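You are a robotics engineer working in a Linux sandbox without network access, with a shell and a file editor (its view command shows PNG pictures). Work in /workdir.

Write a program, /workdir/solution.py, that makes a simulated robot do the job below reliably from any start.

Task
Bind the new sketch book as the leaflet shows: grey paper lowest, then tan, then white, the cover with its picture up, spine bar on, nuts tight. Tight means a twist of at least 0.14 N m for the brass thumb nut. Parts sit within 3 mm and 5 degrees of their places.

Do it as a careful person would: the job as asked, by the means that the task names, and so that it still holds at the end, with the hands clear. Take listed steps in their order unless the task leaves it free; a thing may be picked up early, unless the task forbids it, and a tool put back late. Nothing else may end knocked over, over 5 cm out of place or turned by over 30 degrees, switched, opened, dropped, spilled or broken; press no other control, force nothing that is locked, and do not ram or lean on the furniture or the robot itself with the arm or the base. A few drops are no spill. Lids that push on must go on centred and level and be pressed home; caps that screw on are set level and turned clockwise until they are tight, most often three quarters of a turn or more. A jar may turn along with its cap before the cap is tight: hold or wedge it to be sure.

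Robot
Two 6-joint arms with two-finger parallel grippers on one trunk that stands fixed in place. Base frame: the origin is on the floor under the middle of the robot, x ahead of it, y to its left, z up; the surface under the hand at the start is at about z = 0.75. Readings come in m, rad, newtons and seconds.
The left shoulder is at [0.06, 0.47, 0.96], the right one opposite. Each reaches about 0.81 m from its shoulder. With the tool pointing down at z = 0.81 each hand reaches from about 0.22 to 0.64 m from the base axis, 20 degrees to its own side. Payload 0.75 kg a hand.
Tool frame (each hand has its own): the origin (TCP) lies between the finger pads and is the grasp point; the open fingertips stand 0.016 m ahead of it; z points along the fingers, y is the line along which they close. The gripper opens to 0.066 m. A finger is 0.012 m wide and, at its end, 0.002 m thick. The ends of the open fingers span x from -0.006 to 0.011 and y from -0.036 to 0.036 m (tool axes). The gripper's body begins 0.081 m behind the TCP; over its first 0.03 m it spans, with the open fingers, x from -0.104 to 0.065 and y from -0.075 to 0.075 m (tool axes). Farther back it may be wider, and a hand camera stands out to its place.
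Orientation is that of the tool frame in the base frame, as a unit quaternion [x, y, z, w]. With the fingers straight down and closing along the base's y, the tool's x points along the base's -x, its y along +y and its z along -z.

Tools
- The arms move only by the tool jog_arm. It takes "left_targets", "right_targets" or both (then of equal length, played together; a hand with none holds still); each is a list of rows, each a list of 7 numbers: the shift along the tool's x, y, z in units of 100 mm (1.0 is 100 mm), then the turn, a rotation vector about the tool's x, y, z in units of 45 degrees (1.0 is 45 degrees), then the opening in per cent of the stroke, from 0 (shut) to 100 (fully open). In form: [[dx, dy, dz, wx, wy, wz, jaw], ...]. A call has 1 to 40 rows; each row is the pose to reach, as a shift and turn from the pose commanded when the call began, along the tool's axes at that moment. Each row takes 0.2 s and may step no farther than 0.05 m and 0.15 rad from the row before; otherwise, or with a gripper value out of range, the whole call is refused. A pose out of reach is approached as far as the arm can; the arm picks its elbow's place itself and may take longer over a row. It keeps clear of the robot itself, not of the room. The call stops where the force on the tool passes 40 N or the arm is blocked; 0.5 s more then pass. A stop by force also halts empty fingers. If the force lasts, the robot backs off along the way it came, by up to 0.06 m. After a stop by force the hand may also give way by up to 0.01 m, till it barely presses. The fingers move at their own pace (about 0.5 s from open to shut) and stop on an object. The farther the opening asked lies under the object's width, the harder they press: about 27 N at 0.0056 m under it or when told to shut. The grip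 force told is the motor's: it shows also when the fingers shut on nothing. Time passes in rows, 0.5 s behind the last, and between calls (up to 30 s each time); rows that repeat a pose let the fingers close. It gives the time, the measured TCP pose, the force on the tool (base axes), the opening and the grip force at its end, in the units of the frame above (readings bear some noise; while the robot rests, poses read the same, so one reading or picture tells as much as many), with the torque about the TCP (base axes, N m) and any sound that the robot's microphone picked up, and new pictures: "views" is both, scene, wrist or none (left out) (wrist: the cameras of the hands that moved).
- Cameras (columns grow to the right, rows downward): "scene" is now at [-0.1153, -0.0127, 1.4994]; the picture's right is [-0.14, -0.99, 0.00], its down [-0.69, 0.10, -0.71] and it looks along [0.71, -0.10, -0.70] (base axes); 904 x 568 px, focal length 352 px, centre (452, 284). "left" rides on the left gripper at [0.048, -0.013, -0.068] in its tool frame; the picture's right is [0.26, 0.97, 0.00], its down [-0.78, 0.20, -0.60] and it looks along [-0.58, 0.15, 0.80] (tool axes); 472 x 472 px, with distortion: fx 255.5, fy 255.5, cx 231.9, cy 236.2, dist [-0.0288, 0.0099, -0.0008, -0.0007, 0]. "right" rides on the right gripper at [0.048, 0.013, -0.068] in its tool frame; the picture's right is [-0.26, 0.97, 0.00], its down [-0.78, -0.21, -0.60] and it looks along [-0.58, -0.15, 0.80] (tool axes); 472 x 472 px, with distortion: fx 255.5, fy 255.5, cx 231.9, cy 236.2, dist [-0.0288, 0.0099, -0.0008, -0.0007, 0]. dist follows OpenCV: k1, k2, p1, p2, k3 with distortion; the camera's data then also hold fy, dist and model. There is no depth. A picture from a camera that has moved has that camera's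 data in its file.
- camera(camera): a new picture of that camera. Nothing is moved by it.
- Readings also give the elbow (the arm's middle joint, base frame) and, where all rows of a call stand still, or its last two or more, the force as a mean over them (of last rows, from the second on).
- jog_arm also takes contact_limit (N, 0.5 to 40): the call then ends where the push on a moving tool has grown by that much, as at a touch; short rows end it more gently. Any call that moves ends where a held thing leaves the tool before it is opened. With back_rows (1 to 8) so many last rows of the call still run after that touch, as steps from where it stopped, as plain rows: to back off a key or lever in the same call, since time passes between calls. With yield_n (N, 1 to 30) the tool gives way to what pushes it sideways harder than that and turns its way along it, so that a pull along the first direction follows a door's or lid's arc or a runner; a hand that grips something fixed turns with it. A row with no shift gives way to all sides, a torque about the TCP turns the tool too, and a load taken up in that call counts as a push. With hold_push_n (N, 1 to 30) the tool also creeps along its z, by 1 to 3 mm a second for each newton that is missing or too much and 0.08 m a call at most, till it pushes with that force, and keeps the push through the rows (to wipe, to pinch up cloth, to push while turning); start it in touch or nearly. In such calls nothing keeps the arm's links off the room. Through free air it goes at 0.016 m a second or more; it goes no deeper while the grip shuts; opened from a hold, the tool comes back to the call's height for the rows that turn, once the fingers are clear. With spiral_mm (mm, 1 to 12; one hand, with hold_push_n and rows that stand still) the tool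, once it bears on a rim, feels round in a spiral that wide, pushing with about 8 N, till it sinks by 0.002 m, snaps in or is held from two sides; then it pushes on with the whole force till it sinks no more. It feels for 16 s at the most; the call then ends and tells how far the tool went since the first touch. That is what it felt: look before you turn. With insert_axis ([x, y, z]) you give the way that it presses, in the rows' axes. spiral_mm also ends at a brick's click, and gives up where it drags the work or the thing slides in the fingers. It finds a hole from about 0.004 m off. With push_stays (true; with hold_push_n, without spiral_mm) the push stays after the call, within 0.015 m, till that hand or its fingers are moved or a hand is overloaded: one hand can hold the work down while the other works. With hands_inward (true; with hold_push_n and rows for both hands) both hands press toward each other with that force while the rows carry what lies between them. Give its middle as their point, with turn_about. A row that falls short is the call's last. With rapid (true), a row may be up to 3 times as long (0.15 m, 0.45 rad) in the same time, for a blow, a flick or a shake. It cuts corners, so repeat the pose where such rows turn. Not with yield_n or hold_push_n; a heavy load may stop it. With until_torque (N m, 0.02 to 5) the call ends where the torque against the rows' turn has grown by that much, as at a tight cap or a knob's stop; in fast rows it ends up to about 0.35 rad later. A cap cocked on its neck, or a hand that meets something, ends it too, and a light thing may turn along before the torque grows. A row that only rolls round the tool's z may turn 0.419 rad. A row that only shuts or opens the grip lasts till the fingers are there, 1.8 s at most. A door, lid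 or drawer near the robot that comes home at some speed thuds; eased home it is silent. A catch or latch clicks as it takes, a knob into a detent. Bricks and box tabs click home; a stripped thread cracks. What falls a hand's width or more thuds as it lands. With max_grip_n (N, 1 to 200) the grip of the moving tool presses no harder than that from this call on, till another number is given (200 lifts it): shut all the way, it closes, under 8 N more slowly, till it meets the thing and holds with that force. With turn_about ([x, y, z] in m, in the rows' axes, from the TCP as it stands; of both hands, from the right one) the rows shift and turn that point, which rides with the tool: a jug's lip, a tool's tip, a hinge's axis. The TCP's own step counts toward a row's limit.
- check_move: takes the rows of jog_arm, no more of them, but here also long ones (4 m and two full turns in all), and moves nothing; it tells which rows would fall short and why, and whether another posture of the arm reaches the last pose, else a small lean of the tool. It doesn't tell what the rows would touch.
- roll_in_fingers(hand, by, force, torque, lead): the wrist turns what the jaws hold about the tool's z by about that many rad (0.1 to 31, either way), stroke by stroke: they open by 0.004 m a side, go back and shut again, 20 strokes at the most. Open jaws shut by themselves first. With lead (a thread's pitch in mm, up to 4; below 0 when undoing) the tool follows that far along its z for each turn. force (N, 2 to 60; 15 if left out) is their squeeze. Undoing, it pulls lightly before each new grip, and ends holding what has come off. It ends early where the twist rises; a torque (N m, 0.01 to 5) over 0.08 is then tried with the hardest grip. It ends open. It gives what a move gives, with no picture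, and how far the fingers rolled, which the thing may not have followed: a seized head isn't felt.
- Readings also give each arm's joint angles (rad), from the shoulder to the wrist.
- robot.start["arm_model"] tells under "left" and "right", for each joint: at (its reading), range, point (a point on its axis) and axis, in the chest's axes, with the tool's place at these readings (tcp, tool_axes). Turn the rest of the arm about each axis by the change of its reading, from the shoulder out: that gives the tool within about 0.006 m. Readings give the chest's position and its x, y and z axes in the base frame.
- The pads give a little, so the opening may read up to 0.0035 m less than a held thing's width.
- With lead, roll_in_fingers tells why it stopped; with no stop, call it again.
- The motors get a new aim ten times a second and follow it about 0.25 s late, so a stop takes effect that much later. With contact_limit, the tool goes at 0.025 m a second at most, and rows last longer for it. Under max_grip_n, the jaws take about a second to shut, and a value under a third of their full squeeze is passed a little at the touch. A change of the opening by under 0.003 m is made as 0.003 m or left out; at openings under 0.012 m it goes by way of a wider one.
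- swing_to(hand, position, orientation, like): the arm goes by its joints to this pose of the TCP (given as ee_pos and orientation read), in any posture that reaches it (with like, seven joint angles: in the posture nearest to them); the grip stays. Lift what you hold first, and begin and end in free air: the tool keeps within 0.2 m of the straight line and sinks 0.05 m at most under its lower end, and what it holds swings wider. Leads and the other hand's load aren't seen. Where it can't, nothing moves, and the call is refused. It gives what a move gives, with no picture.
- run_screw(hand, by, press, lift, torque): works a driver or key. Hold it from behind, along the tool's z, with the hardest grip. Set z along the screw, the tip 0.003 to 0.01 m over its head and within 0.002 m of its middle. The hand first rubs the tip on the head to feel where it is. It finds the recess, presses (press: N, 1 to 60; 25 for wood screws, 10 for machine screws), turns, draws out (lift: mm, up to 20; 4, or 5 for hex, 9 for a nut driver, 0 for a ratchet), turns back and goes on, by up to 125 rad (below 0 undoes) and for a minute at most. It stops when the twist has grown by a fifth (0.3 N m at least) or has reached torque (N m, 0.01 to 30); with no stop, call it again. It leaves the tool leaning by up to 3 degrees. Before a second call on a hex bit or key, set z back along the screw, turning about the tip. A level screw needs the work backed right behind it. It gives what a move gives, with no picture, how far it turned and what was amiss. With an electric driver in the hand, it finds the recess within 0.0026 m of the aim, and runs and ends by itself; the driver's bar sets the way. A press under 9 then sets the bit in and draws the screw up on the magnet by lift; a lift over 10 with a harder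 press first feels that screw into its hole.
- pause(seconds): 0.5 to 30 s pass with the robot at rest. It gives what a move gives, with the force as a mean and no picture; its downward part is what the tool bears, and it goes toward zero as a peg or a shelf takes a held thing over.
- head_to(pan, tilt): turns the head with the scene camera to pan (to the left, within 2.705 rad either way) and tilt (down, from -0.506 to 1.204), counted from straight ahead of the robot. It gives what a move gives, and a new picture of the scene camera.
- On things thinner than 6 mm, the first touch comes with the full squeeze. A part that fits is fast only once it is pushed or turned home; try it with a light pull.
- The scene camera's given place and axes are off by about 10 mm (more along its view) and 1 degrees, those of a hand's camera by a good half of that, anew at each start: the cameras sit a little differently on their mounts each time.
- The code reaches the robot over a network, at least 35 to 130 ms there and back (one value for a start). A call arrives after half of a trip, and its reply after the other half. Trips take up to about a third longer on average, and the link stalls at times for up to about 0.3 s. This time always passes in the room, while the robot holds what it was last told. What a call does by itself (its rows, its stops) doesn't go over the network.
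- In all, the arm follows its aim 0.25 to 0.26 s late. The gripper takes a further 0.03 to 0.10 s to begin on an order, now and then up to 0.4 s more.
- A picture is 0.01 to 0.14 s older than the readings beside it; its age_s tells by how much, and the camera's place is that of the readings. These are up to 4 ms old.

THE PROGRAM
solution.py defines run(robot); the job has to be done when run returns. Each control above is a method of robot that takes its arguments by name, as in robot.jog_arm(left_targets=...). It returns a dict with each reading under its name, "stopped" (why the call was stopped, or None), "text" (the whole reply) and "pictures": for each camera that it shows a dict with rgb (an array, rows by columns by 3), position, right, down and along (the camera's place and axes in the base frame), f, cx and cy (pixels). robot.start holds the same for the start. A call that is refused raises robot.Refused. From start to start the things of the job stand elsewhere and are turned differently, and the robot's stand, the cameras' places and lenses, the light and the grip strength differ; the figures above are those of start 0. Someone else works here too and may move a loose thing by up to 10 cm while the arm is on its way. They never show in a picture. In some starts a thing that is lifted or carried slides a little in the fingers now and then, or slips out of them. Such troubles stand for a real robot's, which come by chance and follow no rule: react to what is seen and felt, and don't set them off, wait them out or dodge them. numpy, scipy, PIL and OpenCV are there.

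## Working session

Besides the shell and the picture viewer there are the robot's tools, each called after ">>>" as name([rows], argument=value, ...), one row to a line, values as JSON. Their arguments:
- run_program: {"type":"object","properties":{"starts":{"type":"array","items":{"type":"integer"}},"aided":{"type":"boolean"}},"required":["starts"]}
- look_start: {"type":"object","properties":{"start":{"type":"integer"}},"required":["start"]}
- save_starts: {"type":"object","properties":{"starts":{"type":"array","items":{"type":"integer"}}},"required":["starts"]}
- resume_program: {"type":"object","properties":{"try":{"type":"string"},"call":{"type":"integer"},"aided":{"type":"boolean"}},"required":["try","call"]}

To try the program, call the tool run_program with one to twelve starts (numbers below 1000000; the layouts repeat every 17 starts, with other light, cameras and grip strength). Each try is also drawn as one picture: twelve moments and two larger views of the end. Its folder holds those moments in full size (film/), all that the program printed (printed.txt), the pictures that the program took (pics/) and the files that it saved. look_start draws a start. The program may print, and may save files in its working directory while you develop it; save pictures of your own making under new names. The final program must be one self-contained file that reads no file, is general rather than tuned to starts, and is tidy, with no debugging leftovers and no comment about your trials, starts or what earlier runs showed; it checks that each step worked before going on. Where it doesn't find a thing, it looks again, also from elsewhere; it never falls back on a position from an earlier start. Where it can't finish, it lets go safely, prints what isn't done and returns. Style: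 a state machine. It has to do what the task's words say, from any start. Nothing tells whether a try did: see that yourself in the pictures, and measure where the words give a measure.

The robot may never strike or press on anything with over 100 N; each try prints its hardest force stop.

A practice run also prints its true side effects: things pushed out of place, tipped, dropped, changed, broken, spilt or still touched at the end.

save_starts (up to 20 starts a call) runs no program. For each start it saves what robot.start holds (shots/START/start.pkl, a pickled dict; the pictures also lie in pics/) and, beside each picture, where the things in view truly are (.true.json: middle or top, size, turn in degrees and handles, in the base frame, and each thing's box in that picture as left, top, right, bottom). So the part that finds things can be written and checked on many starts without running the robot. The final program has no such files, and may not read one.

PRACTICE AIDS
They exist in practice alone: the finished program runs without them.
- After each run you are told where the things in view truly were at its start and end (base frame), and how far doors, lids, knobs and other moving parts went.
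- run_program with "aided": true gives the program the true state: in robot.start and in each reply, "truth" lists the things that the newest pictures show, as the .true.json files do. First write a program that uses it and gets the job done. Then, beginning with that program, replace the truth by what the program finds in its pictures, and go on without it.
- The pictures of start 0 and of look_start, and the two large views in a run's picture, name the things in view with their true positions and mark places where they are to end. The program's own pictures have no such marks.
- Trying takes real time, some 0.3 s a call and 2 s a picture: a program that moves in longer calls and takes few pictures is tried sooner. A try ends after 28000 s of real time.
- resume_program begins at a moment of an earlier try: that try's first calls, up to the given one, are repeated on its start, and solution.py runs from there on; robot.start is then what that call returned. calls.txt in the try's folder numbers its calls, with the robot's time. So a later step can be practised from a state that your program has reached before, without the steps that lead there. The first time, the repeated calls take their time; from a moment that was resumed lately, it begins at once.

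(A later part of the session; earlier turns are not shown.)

```bash
cd /workdir && cat src/e_hand.py src/g_bench.py
```

```text
# ------------------------------------------------------------------ the arms

UPPER_ARM, FOREARM, WRIST = np.array([0.05955, 0, 0.3]), 0.3, 0.1998
LOW = np.array([-3.0, -1.78, 0.06, -3.0, -1.80, -3.0])
HIGH = np.array([3.0, 1.20, 3.05, 3.0, 2.15, 3.0])
ADAPTATION = np.array([0.3, 0.5, 0.5, 0.2, 0.2, 0.2])
REACH = 0.588      # from the shoulder to the wrist, short of the stretched arm
STROKE = 0.066
DOWN = turned(Y, 180)
WRIST_DOWN = np.array([0, 0, 1.5, 0, 1.5, 0])            # the posture for work from above
WRIST_UP = np.array([0.8, 0, 2.5, 1.0, -0.6, -0.6])      # the right arm's posture with a plate


class Trouble(Exception):
    """A step didn't work."""


def forward(q):
    """The tool's pose from the shoulder."""
    upper = rot(Z * q[0]) @ rot(Y * q[1])
    fore = upper @ rot(Y * q[2])
    R = fore @ rot(Z * q[3]) @ rot(Y * q[4]) @ rot(Z * q[5])
    return pose(upper @ UPPER_ARM + fore[:, 2] * FOREARM + R[:, 2] * WRIST, R)


def backward(T, near):
    """The joint angles for a pose from the shoulder, elbow up, or None."""
    w = T[:3, 3] - T[:3, 2] * WRIST
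    upper, kink = norm(UPPER_ARM), math.atan2(UPPER_ARM[0], UPPER_ARM[2])
    cosine = (w @ w - upper ** 2 - FOREARM ** 2) / (2 * upper * FOREARM)
    if abs(cosine) > 0.995:
        return None
    bend = math.acos(cosine)
    waist = math.atan2(w[1], w[0])
    lift = (math.atan2(norm(w[:2]), w[2]) - kink
            - math.atan2(FOREARM * math.sin(bend), upper + FOREARM * cosine))
    M = (rot(Z * waist) @ rot(Y * (lift + bend + kink))).T @ T[:3, :3]
    both = [np.array([waist, lift, bend + kink, math.atan2(s * M[1, 2], s * M[0, 2]),
                      s * math.acos(np.clip(M[2, 2], -1, 1)), math.atan2(s * M[2, 1], -s * M[2, 0])])
            for s in (1, -1)]
    return min(both, key=lambda q: np.abs(q - near)[:5].sum())


def loads(q):
    """Lever arms of the arm's weight at the shoulder, the elbow and the wrist."""
    wrist = forward(q)[:2, 2] @ [math.cos(q[0]), math.sin(q[0])]
    elbow = 0.3 * math.sin(q[1] + q[2]) + 0.06 * wrist
    return np.array([0.474 * math.sin(q[1] + 0.196) + elbow, elbow, wrist])


def dead_band(q):
    """By how much a resting joint's command exceeds its reading: the middle and half the width."""
    shoulder, elbow, _ = loads(q)
    return (np.array([0, -0.037 * shoulder - 0.003, -0.017 * elbow, 0, 0, 0]),
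            np.array([0.0025, 0.005 + 0.024 * abs(shoulder), 0.003 + 0.008 * abs(elbow), 0.002, 0.003, 0.003]))


def between(A, B, step, turn):
    """Poses along the straight way from A to B, without A."""
    twist = to_twist(inv(A) @ B)
    n = max(1, math.ceil(max(norm(twist[:3]) / step, norm(twist[3:]) / turn)))
    return [A @ from_twist(twist * k / n) for k in range(1, n + 1)]


class Link:
    """The robot with its newest readings."""

    def __init__(self, robot):
        self.robot, self.now = robot, dict(robot.start)

    def call(self, name, **arguments):
        try:
            reply = getattr(self.robot, name)(**arguments)
        except self.robot.Refused as refusal:
            raise Trouble(f"{name} was refused: {refusal}")
        self.now.update(reply)
        return reply

    def view(self, camera):
        return View(self.call("camera", camera=camera)["pictures"][camera])


class Hand:
    """One arm. It is moved in the board's frame and learns its own errors from its camera.

    The errors are a Kalman filter's state: the joints' offsets, their sag, the
    board's place and the camera's seat.
    """
    JOINTS, SAG, BOARD, SEAT = slice(0, 6), slice(6, 9), slice(9, 15), slice(15, 21)

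    def __init__(self, link, side):
        self.link, self.side = link, side
        s = 1 if side == "left" else -1
        self.signs = np.array([-s, 1, 1, -s, 1, -s])
        self.shoulder = shifted(0.06, 0.47 * s, 0.96)
        along, right = np.array([-0.5764, 0.153 * s, 0.8027]), np.array([0.2562 * s, 0.9666, 0])
        self.seat = pose((0.0476, -0.0127 * s, -0.068), upright(np.c_[right, np.cross(along, right), along]))
        self.opening = self.width       # what the fingers are told with every move
        self.forget_command()
        self.start_afresh()

    def start_afresh(self):
        self.board, self.errors = np.eye(4), np.zeros(21)
        self.doubt = np.diag(np.r_[np.array([0.5, 0.7, 0.7, 1.2, 1.2, 3.5, 0.5, 0.5, 0.3]) * DEG,
                                   0.015, 0.015, 0.003, np.array([0.15, 0.15, 1.2]) * DEG,
                                   0.004, 0.004, 0.006, np.full(3, 0.35 * DEG)] ** 2)

    # ---- where it is

    @property
    def angles(self):
        return np.array(self.link.now[self.side + "_joint angles"])[[0, 1, 3, 4, 5, 6]] * self.signs

    @property
    def width(self):
        return self.link.now[self.side + "_grip_width"]

    @property
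    def jaw(self):
        return float(np.clip(self.opening / STROKE * 100, 0, 100))

    def holds(self, width, within=0.003):
        return self.link.now[self.side + "_finger_force"] > 3 and abs(self.width + 0.0007 - width) < min(within, width * 0.6)

    @property
    def twist(self):
        """The torque with which the tool turns something clockwise."""
        return -self.tool[:3, 2] @ self.link.now[self.side + "_torque"]

    def bent(self, q, errors):
        return errors[self.JOINTS] + np.insert(errors[self.SAG] * loads(q), [0, 2, 3], 0)

    def root(self, errors):
        return inv(self.board @ from_twist(errors[self.BOARD])) @ self.shoulder

    def tool_at(self, q, errors):
        return self.root(errors) @ forward(q + self.bent(q, errors))

    @property
    def tool(self):
        return self.tool_at(self.angles, self.errors)

    @property
    def mount(self):
        return self.seat @ from_twist(self.errors[self.SEAT])

    @property
    def camera(self):
        return self.tool @ self.mount

    def solve(self, T, near=WRIST_DOWN, roll=None):
        """The readings at which the tool truly has the pose T (but for its roll, if given), or None."""
        q = backward(inv(self.root(self.errors)) @ T, near)
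        if q is None:
            return None
        q = q - self.bent(q, self.errors)
        q[5] = (q[5] + math.pi) % (2 * math.pi) - math.pi if roll is None else roll
        return q if (q > LOW).all() and (q < HIGH).all() else None

    def stretch(self, T):
        """How far the wrist is from the shoulder with the tool at T."""
        return norm(T[:3, 3] - T[:3, 2] * WRIST - self.root(self.errors)[:3, 3])

    def within_reach(self, T):
        """The pose T, leaning back towards the shoulder as far as the arm needs."""
        axis = unit(np.cross(T[:3, 3] - self.root(self.errors)[:3, 3], Z))
        leaning = (pose(T[:3, 3], rot(axis * degrees * DEG) @ T[:3, :3]) for degrees in range(45))
        return next((U for U in leaning if self.stretch(U) < REACH), T)

    def outwards(self, place):
        """The heading from the shoulder to a place, in degrees."""
        x, y = place[:2] - self.root(self.errors)[:2, 3]
        return math.atan2(y, x) / DEG

    def fits(self, T, obstacles, width, room=0.0015):
        """Whether the arm reaches T from above and the hand has room there."""
        q = self.solve(T)
        if self.stretch(T) > REACH or q is None or np.minimum(q - LOW, HIGH - q)[3:].min() < 0.3:
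            return False
        points = apply(T, hand_skin(width))
        return all(solid.distance(points).min() > room for solid in obstacles)

    # ---- what it sees

    def look(self):
        view = self.link.view(self.side)
        view.pose = self.camera
        for finger in placed(inv(self.mount), Finger.pair(self.width)):
            corners = finger.corners[:, :2] / np.maximum(finger.corners[:, 2:], 0.004) * view.focal + view.centre
            tip = corners[:2].mean(0)
            outline = np.vstack([corners, tip + 4 * (corners[[2, 5]] - tip)])
            cv2.fillConvexPoly(view.mask, cv2.convexHull(outline.astype(np.int32)), 1)
        view.mask = cv2.dilate(view.mask, np.ones((9, 9), np.uint8))
        return view

    def _slopes(self, predict):
        T = predict(self.errors)
        return T, np.array([to_twist(inv(T) @ predict(self.errors + 1e-5 * e)) / 1e-5 for e in np.eye(21)]).T

    def _learn(self, view, model, others, predict, samples, least):
        """Locates a model whose pose in the camera's frame depends on the errors, and updates these."""
        guess, J = self._slopes(predict)
        noise = spread(0.0003, 0.05) ** 2
        fit = locate(view, model, others, guess, np.linalg.cholesky(2 * J @ self.doubt @ J.T + 5 * noise), samples)
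        if fit.share < least or fit.count < 40:
            return None
        before, information = self.errors.copy(), fit.information @ inv(np.eye(6) + noise @ fit.information)
        for _ in range(2):
            T, J = self._slopes(predict)
            doubt = inv(inv(self.doubt) + J.T @ information @ J)
            miss = to_twist(inv(T) @ fit.place) + J @ (self.errors - before)
            self.errors = before + doubt @ J.T @ information @ miss
        self.doubt = doubt
        return fit

    def learn_seat(self, view, scenery):
        """Finds the camera's seat from the fingers' edges."""
        mask, view.mask = view.mask, np.zeros_like(view.mask)
        fit = self._learn(view, Finger.pair(self.width), placed(inv(view.pose), scenery),
                          lambda errors: inv(self.seat @ from_twist(errors[self.SEAT])), 3000, 0.6)
        view.mask = mask
        return fit is not None

    def learn_place(self, view, model, scenery, samples=600):
        """Finds the hand's true pose from a picture of things whose place on the board is known."""
        q, camera, doubt = self.angles, view.pose, self.doubt.copy()

        def predict(errors):
            return inv(self.tool_at(q, errors) @ self.seat @ from_twist(errors[self.SEAT])) @ camera

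        for samples, least in ((samples, 0.4), (4000, 0.55)):
            fit = self._learn(view, placed(inv(camera), model), placed(inv(camera), scenery), predict, samples, least)
            if fit:
                view.pose = camera @ inv(fit.place)
                return True
            self.doubt_board(0.01)
        self.doubt = doubt
        return False

    def doubt_board(self, shift):
        """Allows for the loose board having been pushed."""
        self.doubt[self.BOARD, self.BOARD] += np.diag([shift, shift, 0, 0, 0, 2 * shift]) ** 2

    # ---- how it moves

    def play(self, commands):
        """Sends joint commands as rows. Returns why the move was stopped, or None."""
        path = [self.command]
        for q in commands:
            for n in itertools.count(1):
                leg = np.linspace(path[-1], q, n + 1)
                steps = np.array([to_twist(inv(forward(a)) @ forward(b)) for a, b in zip(leg, leg[1:])])
                if max(norm(steps[:, :3], axis=1).max() / 0.045, norm(steps[:, 3:], axis=1).max() / 0.135,
                       np.abs(leg[1] - leg[0]).max() / 0.2) <= 1:
                    break
            path += list(leg[1:])
        for first in range(1, len(path), 40):
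            chunk, back = path[first:first + 40], inv(forward(self.command))
            rows = [[*map(float, to_twist(back @ forward(q)) * np.repeat([10, 4 / math.pi], 3)), self.jaw]
                    for q in chunk]
            stopped = self.link.call("jog_arm", **{self.side + "_targets": rows})["stopped"]
            self.doubt[self.JOINTS, self.JOINTS] += np.diag(np.minimum(np.abs(chunk[-1] - self.command), 0.1) * 0.02) ** 2
            self.command = chunk[-1]
            if stopped:
                self.forget_command()
                return stopped
        return None

    def forget_command(self):
        """Reckons the robot's command anew from the readings, after the robot has changed it by itself."""
        self.command = self.angles + dead_band(self.angles)[0]
        self.long_moves = 0
        self.slack = np.zeros((2, 6))      # what each joint needs beyond its dead band, going down and going up

    def drive(self, path):
        """Goes through joint angles, with each command set beyond the joint's friction."""
        travel = np.ptp([self.angles, *path], axis=0)
        self.slack *= np.exp(-travel / 0.3)
        commands, last, lead, way = [], self.angles, self.command - self.angles, np.zeros(6, int)
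        for q in path:
            moves = np.abs(q - last) > 0.0014
            way = np.where(moves, np.sign(q - last), way).astype(int)
            middle, half = dead_band(q)
            lead = np.where(way == 0, lead, middle + way * half + np.where(way > 0, *self.slack[::-1]))
            last = np.where(moves, q, last)
            commands.append(last + lead)
        stopped = self.play(commands)
        if stopped:
            return stopped
        short = (last - self.angles) * (way != 0)
        if np.abs(short).max() > 0.1:
            self.forget_command()
        elif travel.max() > 0.15:
            self.long_moves += 1
            drift = short * max(0.15, 1 / (self.long_moves + 0.3))
            self.command, short = self.command - drift, short - drift
        self.slack = np.clip(self.slack + short * np.where([way < 0, way > 0], ADAPTATION, 0.2), -0.015, 0.015)
        return None

    def plan(self, poses, step, whole=True):
        path = [self.angles]
        for here, goal in zip([self.tool, *poses], poses):
            for T in between(here, goal, step, step * 3.3):
                q = self.solve(T, path[-1])
                if q is None and whole:
                    raise Trouble(f"the {self.side} hand can't reach {np.round(T[:3, 3], 3)}")
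                path += [] if q is None else [q]
        return path[1:]

    def swing(self, T):
        """Moves the tool straight to T, while the last joint takes the way that its range leaves."""
        here, path, end = self.tool, [self.angles], self.solve(T)
        if end is None:
            raise Trouble(f"the {self.side} hand can't reach {np.round(T[:3, 3], 3)}")
        bend = unit(np.cross(here[:3, 2], T[:3, 2])) * math.acos(np.clip(here[:3, 2] @ T[:3, 2], -1, 1))
        way = T[:3, 3] - here[:3, 3]
        n = math.ceil(max(norm(way) / 0.035, (norm(bend) + abs(end[5] - path[0][5])) / 0.12, 1))
        for s in np.arange(1, n + 1) / n:
            U = pose(here[:3, 3] + s * way, rot(s * bend) @ here[:3, :3])
            q = self.solve(U, WRIST_DOWN, (1 - s) * path[0][5] + s * end[5])
            path += [] if q is None else [q]
        self.go(path[1:])

    def go(self, path):
        stopped = self.drive(path)
        if stopped:
            raise Trouble(f"the {self.side} arm was stopped: {stopped}")

    def move(self, *poses, step=0.035):
        """Moves the tool along straight lines through poses."""
        self.go(self.plan(poses, step))

    def withdraw(self, *poses, step=0.02):
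        """As move, but only as far as the arm reaches."""
        self.go(self.plan(poses, step, whole=False))

    def settle(self, T, within=0.001, tries=3):
        """Corrects the pose until the tool is at T."""
        for _ in range(tries):
            miss = to_twist(inv(self.tool) @ T)
            if norm(miss[:3]) < within and norm(miss[3:]) < 8 * within:
                return
            self.move(T, step=0.01)

    def lower(self, T, within, tries=4):
        """Comes down to T and corrects the pose sideways, but never upwards."""
        for _ in range(tries):
            self.move(shifted(z=np.clip(self.tool[2, 3] - T[2, 3], -0.002, 0)) @ T, step=0.008)
            miss = (self.tool - T)[:3, 3]
            if norm(miss[:2]) < within and -0.004 < miss[2] < 0.002:
                return

    def hold_height(self):
        """Commands the shoulder to near the middle of its friction, so that the hand creeps neither up nor down."""
        command, (middle, half) = self.command.copy(), dead_band(self.angles)
        command[1] = self.angles[1] + middle[1] + 0.45 * half[1]
        self.play([command])

    def roll(self, angle, step=0.4):
        """Turns the last joint alone."""
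        n = math.ceil(abs(angle) / step)
        rows = [[0, 0, 0, 0, 0, float(angle * k / n * 4 / math.pi), self.jaw] for k in range(1, n + 1)]
        self.command = self.command + [0, 0, 0, 0, 0, angle]
        if self.link.call("jog_arm", **{self.side + "_targets": rows})["stopped"]:
            self.forget_command()

    def grip(self, opening, rows=3):
        self.opening = opening
        self.play([self.command] * rows)


# ------------------------------------------------------------------ the work

SEATED_Z, ON_TIP_Z = 0.0596, 0.0643    # of a nut's middle, when it is about to bear on the bar and when it is just set on


class Bench:
    """What is known of the work: where things are, and how far the book has got."""

    def __init__(self):
        self.book = np.eye(4)      # the back cover's pose
        self.rack = {}             # plates that stand in the rack: name -> pose
        self.stack = [BACK_COVER]  # the book's parts so far, lowest first, in the book's frame
        self.spots = []            # where loose nuts were last seen
        self.heights = {}          # posts that bear a nut: x -> the nut's height
        self.firm = Counter()      # post -> strokes in which its nut has taken the full twist
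        self.post = None           # the post that is being worked on

    @property
    def part(self):
        """The flat part that comes next; None when all are on."""
        return (*PARTS, None)[len(self.stack) - 1]

    @property
    def stack_z(self):
        return BACK_Z + sum(part.size[2] for part in PARTS[:len(self.stack) - 1])

    @property
    def free_posts(self):
        return [x for x in POST_X if x not in self.heights]

    def on_post(self, x, height):
        return self.book @ shifted(x, POST_Y, height)

    # ---- solids in the book's frame

    def tips(self):
        return posts(max(self.stack_z, TIP_Z - 0.012), TIP_Z - 0.0005, self.free_posts)

    def picture(self):
        """The cover's picture, once the cover lies on the book."""
        return [PICTURE.at(cover.place @ inv(COVER.solid.place)) for cover in self.stack[len(PLATES):len(PLATES) + 1]]

    def nuts(self):
        """The nuts on the posts that aren't being worked on."""
        return [solid.at(shifted(x, POST_Y, z)) for x, z in self.heights.items() if x != self.post for solid in NUT]

    def surface(self):
        """What shows of the book from above and can't swivel on the posts unseen."""
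        return self.stack[-1:] + self.tips() + (self.picture() if self.part else self.nuts())

    # ---- solids in the board's frame

    def rack_solids(self, but=None):
        return [part.solid.at(self.rack[part.name]) for part in PLATES if part.name in self.rack and part is not but]

    def movable(self, but=None):
        book = self.stack + self.picture() + posts(BACK_Z, TIP_Z - 0.001) + self.nuts()
        return placed(self.book, book) + self.rack_solids(but)

    def scenery(self, but=None):
        return BOARD + SURROUNDINGS + self.movable(but)

    def obstacles(self, but=None):
        """The scenery with the loose nuts, but for the one at a place."""
        others = [p for p in self.spots if but is None or norm(p[:2] - but[:2]) > 0.015]
        return self.scenery() + [Solid(pose(p), (0.022, 0.022, 0.022), BRASS, True) for p in others]

    def off_ground(self, T, width, gap=0.002):
        """The tool's pose T, raised as far as the fingertips need to stay off what is under them."""
        tips = apply(T, np.vstack([finger.corners[:2] for w in (width, min(width, 0.02)) for finger in Finger.pair(w)]))
        return shifted(z=max(0, (ground(self.scenery(), tips[:, :2]) + gap - tips[:, 2]).max())) @ T

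    def hidden(self, spot, eye):
        """The share of a nut at a spot that the scenery hides from an eye."""
        rays = spot + 0.009 * np.array([X, -X, Y, -Y]) - 0.002 * Z - eye
        return np.mean(cast(placed(pose(-eye), self.scenery()), rays, Z)[0] < 1)

    # ---- measuring; `extra` are further solids in the picture

    def bearings(self, hand, samples=600, extra=(), landmarks=()):
        """A picture from a hand, which also corrects the hand's idea of where it is."""
        view = hand.look()
        view.placed = hand.learn_place(view, BOARD + placed(self.book, self.surface()) + list(landmarks),
                                       SURROUNDINGS + self.movable() + list(extra), samples)
        say('   not placed') if not view.placed else None
        return view

    def loose_nuts(self, view):
        """Where a picture shows nuts that aren't on the posts."""
        taken = np.array([self.on_post(x, 0)[:2, 3] for x in POST_X])
        return [p for p in spot_nuts(view, self.scenery()) if norm(taken - p[:2], axis=1).min() > 0.011]

    def find_book(self, view, extra=(), play=1.0):
        """Measures the book's pose by its top and its posts. But for some play, the jig lets it slide along y only."""
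        others = BOARD + SURROUNDINGS + self.rack_solids() + placed(self.book, self.stack[:-1]) + list(extra)
        fits = []
        for doubt, samples in ((0.002, 600), (0.015, 3000)):
            sigma = adjoint(shifted(0, POST_Y)) @ spread([0.001 * play, doubt, 0], [0, 0, 0.5 * play])
            fits.append(find(view, self.surface(), others, self.book, sigma, samples))
            if fits[-1].share > 0.6:
                break
        fit = max(fits, key=lambda fit: fit.merit)
        if fit.share > 0.3:
            self.book = fit.place
        say('book', tw(self.book), round(fit.share, 2))

    def find_posts(self, view, extra=()):
        """Refines the book's pose by the tips of its posts."""
        others = BOARD + SURROUNDINGS + placed(self.book, self.stack) + list(extra)
        sigma = adjoint(shifted(0, POST_Y)) @ spread([0.0007, 0.001, 0], [0, 0, 0.4])
        fit = find(view, self.tips(), others, self.book, sigma, 300, 3)
        if fit.share > 0.4:
            self.book = fit.place
        say('posts', tw(self.book), round(fit.share, 2))
```

```bash
cd /workdir && cat src/a_geo.py src/d_model.py src/f_search.py
```

```text
import functools
import itertools
import math
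from collections import Counter
from dataclasses import dataclass, field

import cv2
import numpy as np
from scipy.spatial import ConvexHull
from scipy.spatial.transform import Rotation

# ---------------------------------------------------------------- geometry
# Poses are 4 x 4 matrices. A twist is [shift, rotation vector].

X, Y, Z = np.eye(3)
DEG = math.pi / 180
inv = np.linalg.inv
norm = np.linalg.norm


def pose(p=(0, 0, 0), R=np.eye(3)):
    T = np.eye(4)
    T[:3, :3], T[:3, 3] = R, p
    return T


def rot(v):
    return Rotation.from_rotvec(np.array(v, float)).as_matrix()


def rotvec(R):
    return Rotation.from_matrix(R[:3, :3]).as_rotvec()


def turned(axis, degrees):
    return pose(R=rot(np.asarray(axis) * degrees * DEG))


def shifted(x=0.0, y=0.0, z=0.0):
    return pose((x, y, z))


def from_twist(v):
    return pose(v[:3], rot(v[3:]))


def to_twist(T):
    return np.r_[T[:3, 3], rotvec(T)]


def apply(T, points):
    return np.asarray(points) @ T[:3, :3].T + T[:3, 3]


def unit(v):
    return v / (norm(v, axis=-1, keepdims=True) + 1e-12)


def upright(R):
    """The rotation nearest to a matrix."""
    U, _, V = np.linalg.svd(R)
    return U @ V


def heading(T):
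    """Degrees by which a pose is turned about the vertical."""
    return math.atan2(T[1, 0], T[0, 0]) / DEG


def lean(T):
    """Degrees between a pose's z and the vertical."""
    return math.acos(np.clip(T[2, 2], -1, 1)) / DEG


def level(T, z=None):
    """A pose without its lean."""
    return shifted(T[0, 3], T[1, 3], T[2, 3] if z is None else z) @ turned(Z, heading(T))


def spread(shift, degrees):
    """Standard deviations of a twist, as the columns of a matrix."""
    sigma = np.r_[np.ones(3) * shift, np.ones(3) * degrees * DEG]
    return np.diag(sigma)[:, sigma > 0]


def adjoint(T):
    """Carries a twist from the frame T into the frame that T is given in."""
    A = np.zeros((6, 6))
    A[:3, :3] = A[3:, 3:] = T[:3, :3]
    A[:3, 3:] = np.cross(T[:3, 3], T[:3, :3].T).T
    return A


# ------------------------------------------------------------------ the kit
# The board's frame: origin on the board's top under the middle of the jig,
# x away from the robot, y towards the posts, z up.

WOOD, BEECH, WALNUT = (165, 148, 112), (160, 122, 88), (120, 82, 65)
DARK, BRASS, RUBBER = (50, 50, 56), (150, 115, 30), (45, 45, 45)

TABLE_Z, BACK_Z, WALL_Z, TIP_Z = -0.012, 0.027, 0.0315, 0.060
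POST_X, POST_Y, POST_R, HOLE_R = (-0.047, 0.0, 0.047), 0.081, 0.0024, 0.0033
RACK_X, RACK_Z, SLOTS_Y = -0.010, 0.005, (-0.205, -0.250, -0.2935, -0.340)
RACK_PLAY = spread([0.002, 0.002, 0.003], [1, 0.7, 0.7])

BOARD = [
    block((-0.170, 0.350), (-0.385, 0.315), (TABLE_Z, 0), WOOD),
    block((-0.0762, 0.0762), (-0.0494, 0.1033), (0, 0.024), BEECH),
    block((-0.0763, 0.0763), (0.0955, 0.1037), (0.024, WALL_Z), BEECH),
    *(block((s * 0.0685, s * 0.0763), (-0.048, 0.1037), (0.024, WALL_Z), BEECH) for s in (-1, 1)),
    *(block((x - 0.005, x + 0.005), (0.150, 0.200), (0, 0.010), BEECH) for x in (-0.034, 0.014)),
]
TABLE = block((-0.20, 0.60), (-1.2, 0.6), (-0.04, TABLE_Z), (155, 162, 165))
LEAFLET = Solid(shifted(0.155, -0.035) @ turned(Y, 23.5) @ shifted(0.001, 0, 0.145), (0.002, 0.42, 0.29), (195, 195, 198))
SURROUNDINGS = [
    TABLE, LEAFLET,
    *(block((x - 0.0067, x + 0.0067), (-0.3535, -0.1915), (0, 0.031), WALNUT) for x in (-0.0335, 0.0135)),
    # the jig's inner faces lie in shadow
    block((-0.0684, 0.0684), (0.0952, 0.0954), (0.024, WALL_Z), DARK),
    *(block((s * 0.0682, s * 0.0684), (-0.048, 0.0954), (0.024, WALL_Z), DARK) for s in (-1, 1)),
    block((-0.0684, 0.0684), (-0.048, 0.0954), (0.024, 0.0242), DARK),
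]
BACK_COVER = block((-0.0675, 0.0675), (-0.095, 0.095), (0.024, BACK_Z), DARK)


def posts(low, high, places=POST_X):
    return [Solid(shifted(x, POST_Y, (low + high) / 2), (2 * POST_R, 2 * POST_R, high - low), BRASS, True)
            for x in places]


@dataclass
class Part:
    """A flat part with three holes. Its frame: origin under the middle hole, z up, x along the holes."""
    name: str
    size: tuple
    colour: tuple
    hole_y: float              # of the holes, from the part's middle
    grip_y: float = 0          # of the fingers on a plate, from its holes

    @property
    def solid(self):
        holes = tuple((x, self.hole_y, HOLE_R) for x in POST_X)
        return Solid(shifted(0, -self.hole_y, self.size[2] / 2), self.size, self.colour, holes=holes)

    @property
    def hold(self):
        """The tool's pose on a plate: by its faces, at the edge that is nearest to the robot."""
        way = rot(Z * -63 * DEG) @ Y
        return pose((0.016 - self.size[0] / 2, self.grip_y, self.size[2] / 2), np.c_[np.cross(Z, way), Z, way])

    def in_rack(self, slot_y):
        above_foot = self.size[1] / 2 - self.hole_y
        return shifted(RACK_X, slot_y - self.size[2] / 2, RACK_Z + above_foot) @ turned(X, -90)


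GREY = Part("grey paper", (0.131, 0.186, 0.005), (130, 132, 140), 0.079, -0.125)
TAN = Part("tan paper", (0.131, 0.186, 0.005), (170, 138, 88), 0.079, -0.125)
WHITE = Part("white paper", (0.131, 0.186, 0.005), (195, 195, 193), 0.079, -0.125)
COVER = Part("front cover", (0.135, 0.190, 0.003), DARK, 0.081, -0.140)
BAR = Part("spine bar", (0.135, 0.024, 0.008), WALNUT, 0.0)
PICTURE = block((-0.0357, 0.0357), (-0.1435, -0.0434), (0.003, 0.0034), (190, 200, 210))    # in the cover's frame
PLATES = (GREY, TAN, WHITE, COVER)
PARTS = (*PLATES, BAR)

# The nut's frame: origin in its middle, z towards its closed top.
NUT = [Solid(shifted(z=0.0021), (0.0198, 0.0198, 0.0076), BRASS, True, ((0, 0, 0.0094),)),
       Solid(shifted(z=-0.00385), (0.0128, 0.0128, 0.0043), BRASS, True, ((0, 0, 0.0028),))]
NUT_RESTS = {0: 0.006, 40: 0.009, 85: 0.010, 180: 0.006}    # how a nut can lie: its lean -> height of its middle


class Finger:
    """One finger in the tool's frame, as a convex solid with three edges that show well."""
    CORNERS = np.array([[0.0092, 0, 0.016], [-0.0006, 0, 0.016], [-0.0189, 0.0049, -0.035],
                        [0.0092, 0.002, 0.016], [0.0149, 0.0139, -0.012], [0.0200, 0.0246, -0.037],
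                        [0.0200, 0.0051, -0.037], [-0.0189, 0.0246, -0.035]])
    round, colour = False, RUBBER

    def __init__(self, corners):
        self.corners = corners

    @classmethod
    def pair(cls, width):
        return [cls((cls.CORNERS + [0, width / 2, 0]) * [1, side, 1]) for side in (-1, 1)]

    def at(self, T):
        return Finger(apply(T, self.corners))

    def hit(self, rays):
        planes = ConvexHull(self.corners).equations
        towards = rays @ planes[:, :3].T + 1e-12
        reach = -planes[:, 3] / towards
        depth = np.where(towards < 0, reach, 0).max(1)
        depth[depth > np.where(towards > 0, reach, np.inf).min(1)] = np.inf
        return depth, np.zeros_like(rays)

    def outline(self, eye, step=0.0005):
        points, ways = [], []
        for a, b in self.corners[[[0, 1], [1, 2], [3, 4]]]:
            s = np.arange(2 * step, norm(b - a) - 2 * step, step)
            points.append(a + s[:, None] * unit(b - a))
            ways.append(np.tile(unit(b - a) * step, (len(s), 1)))
        return np.vstack(points), np.vstack(ways), np.zeros(sum(map(len, points)), bool)


@functools.cache
def hand_skin(width):
    """Points on the outside of the fingers, the camera, the gripper's body and the wrist, in the tool's frame."""
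    share = np.linspace(0, 1, 12)[:, None]
    points = [a + share * (b - a) for finger in Finger.pair(width) for a, b in itertools.combinations(finger.corners, 2)]
    for x, y, z in (((-0.025, 0.025), width / 2 + 0.03, (-0.055, -0.045)), ((-0.03, 0.03), width / 2 + 0.04, (-0.081, -0.06)),
                    ((0.03, 0.065), 0.03, (-0.111, -0.057)), ((-0.04, 0.04), 0.075, (-0.111, -0.081)),
                    ((-0.104, 0), 0.04, (-0.17, -0.081)), ((-0.04, 0.04), 0.04, (-0.24, -0.111))):
        axes = [np.linspace(low, high, 2 + int((high - low) / 0.012)) for low, high in (x, (-y, y), z)]
        points.append(np.stack(np.meshgrid(*axes), -1).reshape(-1, 3))
    return np.vstack(points)


# ------------------------------------------------------------------ searching

def brassiness(rgb):
    """About 0.25 for brass and under 0.1 for wood, whatever the brightness."""
    return (rgb[..., 1] - rgb[..., 2]) / (rgb.sum(-1) + 15)


def matt_colours(view, pixels):
    """Red, green and blue at a grid of pixels, with the lamp's white reflections on brass painted over."""
    rgb = view.rgb.astype(np.float32)
    brass = brassiness(rgb) > 0.15
    brightest = cv2.blur(rgb, (5, 5)).max((0, 1))
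    _, labels, boxes, _ = cv2.connectedComponentsWithStats((rgb > brightest * [0.92, 0.85, 0.2]).all(2).astype(np.uint8))
    for k in np.flatnonzero((boxes[:, 4] > 20) & (boxes[:, 4] < 6000)):
        glare = labels == k
        if brass[cv2.dilate(glare.astype(np.uint8), np.ones((7, 7))) > glare].mean() > 0.15:
            rgb[glare] = BRASS
    return cv2.remap(cv2.GaussianBlur(rgb, (0, 0), 1), pixels.astype(np.float32), None, cv2.INTER_LINEAR)


class Plan:
    """The work area as a picture shows it, redrawn from above at some height over whatever lies there."""
    CELL = 0.003
    PLACES = np.stack(np.meshgrid(np.arange(-0.21, 0.30, CELL), np.arange(-0.15, 0.52, CELL), indexing="ij"), -1)

    def __init__(self, view, scenery, height):
        z = np.maximum(ground([solid for solid in scenery if solid is not LEAFLET], self.PLACES), TABLE_Z)
        self.points = np.dstack([self.PLACES, z.reshape(self.PLACES.shape[:2]) + height])
        seen = apply(inv(view.pose), self.points)
        pixels = view.project(seen)
        self.shown = view.shows(pixels) & (seen[..., 2] > 0.02)
        depth, behind, _ = cast(placed(inv(view.pose), scenery), seen[self.shown], Z)
        rgb = matt_colours(view, pixels)
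        wood = rgb[self.shown][(behind == WOOD).all(1)]
        self.shown[self.shown] = depth > 1
        self.rgb = rgb * (WOOD / np.median(wood, 0) if len(wood) > 100 else 1)

    def tint(self, weights, low, high):
        """From 0 to 1 as a mix of red, green and blue grows from low to high, whatever the brightness."""
        return np.clip((self.rgb @ weights / (self.rgb.sum(2) + 15) - low) / (high - low), 0, 1) * self.shown

    def match(self, likeness, length, width, degrees=0):
        """How well a patch of this size, with nothing alike around it, fits at each cell."""
        reach = np.arange(-30, 31) * self.CELL
        local = np.stack(np.meshgrid(reach, reach, indexing="ij"), -1) @ turned(Z, degrees)[:2, :2]
        beyond = (np.abs(local) - [length / 2, width / 2]).max(2)
        inside, around = beyond < 0, (beyond > 0.006) & (beyond < 0.015)
        return cv2.filter2D(likeness, -1, inside / inside.sum() - around / around.sum(), borderType=cv2.BORDER_CONSTANT)


def spot_nuts(view, scenery):
    """Where a picture shows brass things of a nut's size."""
    plan = Plan(view, scenery, 0.007)
    brass = plan.tint([0, 1, -1], 0.11, 0.19)
    count, labels = cv2.connectedComponents((plan.match(brass, 0.016, 0.016) > 0.55).astype(np.uint8))
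    spots = [plan.points[labels == k].mean(0) for k in range(1, count)]
    return [np.average(plan.points, (0, 1), (brass * (norm(plan.PLACES - p[:2], axis=2) < 0.018))[..., None].repeat(3, 2))
            for p in spots]


def spot_bar(view, scenery):
    """The bar's pose as a picture shows it, or None."""
    plan = Plan(view, scenery, 0.008)
    on_jig = np.abs(plan.points[..., 2] - 0.0375) < 0.0125
    walnut = plan.tint([1, -1, 0], 0.055, 0.09) * (plan.rgb.sum(2) < 0.8 * sum(WOOD)) * ~on_jig
    ways = range(-90, 90, 6)
    scores = np.array([plan.match(walnut, *BAR.size[:2], degrees) for degrees in ways])
    way, *cell = np.unravel_index(scores.argmax(), scores.shape)
    if scores.max() < 0.4:
        return None
    guess = shifted(*plan.PLACES[tuple(cell)]) @ turned(Z, ways[way])
    under = ground(scenery, apply(guess, np.outer(np.linspace(-0.06, 0.06, 25), X))[:, :2]).max()
    fit = find(view, [BAR.solid], scenery, shifted(z=under) @ guess, spread([0.008, 0.005, 0.002], [1, 2, 3]), 2000)
    return fit.place if fit.share > 0.5 else None


def find_nut(view, scenery, guess, doubt=0.002, degrees=0, samples=0):
    """Fits a nut that may have shifted and turned on what it lies on."""
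    sigma = adjoint(pose(R=guess[:3, :3].T)) @ spread([doubt, doubt, 0.0007], [0, 0, degrees])
    return find(view, NUT, scenery, guess, sigma, samples, 3)


def shows_hole(view, T):
    """Whether the underside of a nut at T is dark in its middle."""
    a = np.arange(0, 2 * math.pi, 0.5)
    middle, ring = (view.colours(view.project(apply(inv(view.pose) @ T, np.c_[r * np.cos(a), r * np.sin(a), 0 * a - 0.006])))
                    for r in (0.001, 0.005))
    return np.median(middle[:, 0]) < 0.6 * np.percentile(ring[:, 0], 30)


def resting_nut(sights, scenery):
    """A nut's pose from two sights of it, each a picture and a spot; None where they disagree."""
    eyes = np.array([view.pose[:3, 3] for view, _ in sights])
    rays = unit(np.array([spot for _, spot in sights]) - eyes)
    nearest = eyes + np.linalg.lstsq((rays * [[1], [-1]]).T, eyes[1] - eyes[0], rcond=None)[0][:, None] * rays
    middle = nearest.mean(0)
    floors = ground(scenery, middle[:2] + 0.004 * np.array([[0, 0], [1, 0], [-1, 0], [0, 1], [0, -1]]))
    floor = floors[np.abs(middle[2] - 0.008 - floors).argmin()]
    if norm(nearest[0] - nearest[1]) > 0.005 or abs(middle[2] - 0.008 - floor) > 0.012:
        return None
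    options = []
    for tilt, height in NUT_RESTS.items():
        starts = eyes + rays * (floor + height - eyes[:, 2:]) / rays[:, 2:]
        for way in range(0, 360, 30) if tilt % 180 else [0]:
            fits = [find_nut(view, scenery, shifted(*p) @ turned(Z, way) @ turned(Y, tilt), 0.002, 10 * bool(tilt % 180))
                    for (view, _), p in zip(sights, starts)]
            merit = np.mean([fit.merit for fit in fits]) + 0.03 * (tilt == 0)
            if tilt == 180:
                merit += 0.8 * np.mean([shows_hole(view, fit.place) for (view, _), fit in zip(sights, fits)]) - 0.3
            options.append((merit, pose(np.mean([fit.place[:3, 3] for fit in fits], 0),
                                        upright(sum(fit.place[:3, :3] for fit in fits)))))
    merit, T = max(options, key=lambda option: option[0])
    say('rest', {t: round(max(m for m, U in options if abs(lean(U) - t) < 3), 2) for t in NUT_RESTS}, (T[:3, 3] * 1000).round(1), T[:3, 2].round(2), 'tri', (middle * 1000).round(1))
    return T if merit > 0.45 else None


def read_rack(view, scenery):
    """Which plate stands in which slot, by the colours of their near edges: name -> pose. None if that isn't plain."""
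    colours = []
    for y in SLOTS_Y:
        fit, part = max(((find(view, [part.solid], scenery, part.in_rack(y), RACK_PLAY, 300), part) for part in PLATES),
                        key=lambda pair: pair[0].merit)
        edge = np.linspace([-part.size[0] / 2, -0.16, part.size[2] / 2], [-part.size[0] / 2, -0.04, part.size[2] / 2], 30)
        pixels = view.project(apply(inv(view.pose) @ fit.place, edge))
        if fit.share < 0.3 or view.shows(pixels).sum() < 5:
            return None
        colours.append(np.median(view.colours(pixels)[view.shows(pixels)], 0))
        say('slot', part.name, round(fit.share, 2), colours[-1].round(), view.shows(pixels).sum())
    brightness, _, yellow = np.array(colours).T
    tan = np.argmax(yellow / (brightness + 30))
    cover, grey, white = (slot for slot in np.argsort(brightness) if slot != tan)
    if brightness[white] < 1.15 * brightness[grey] or brightness[grey] < 1.3 * brightness[cover]:
        return None
    return {part.name: part.in_rack(SLOTS_Y[slot]) for part, slot in zip(PLATES, (grey, tan, white, cover))}


def shows_picture(view, cover):
    """Whether the cover at a pose has its light picture on the side that is seen."""
    grid = np.stack(np.meshgrid(np.linspace(-0.025, 0.025, 7), np.linspace(-0.004, 0.004, 3), [0.003]), -1).reshape(-1, 3)
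    picture, margin = (np.median(view.colours(view.project(apply(inv(view.pose) @ cover @ shifted(y=y), grid)))[:, 0])
                       for y in (-0.06, -0.025))
    say('picture', picture, margin)
    return picture > 1.5 * margin


def nut_on_post(view, scenery, guess, doubt):
    """The pose of an upright nut near a guess; None if none shows there."""
    fit = find(view, NUT, scenery, guess, spread([doubt, doubt, 0.002], 0), 600, 3)
    a = np.arange(0, 2 * math.pi, 0.3)
    top = apply(inv(view.pose) @ fit.place, np.c_[0.007 * np.cos(a), 0.007 * np.sin(a), 0 * a + 0.006])
    brass = np.median(brassiness(matt_colours(view, view.project(top[None]))))
    say('  post', tw(inv(guess) @ fit.place), round(fit.share, 2), round(brass, 3))
    return fit.place if fit.share > 0.3 and brass > 0.12 else None
```

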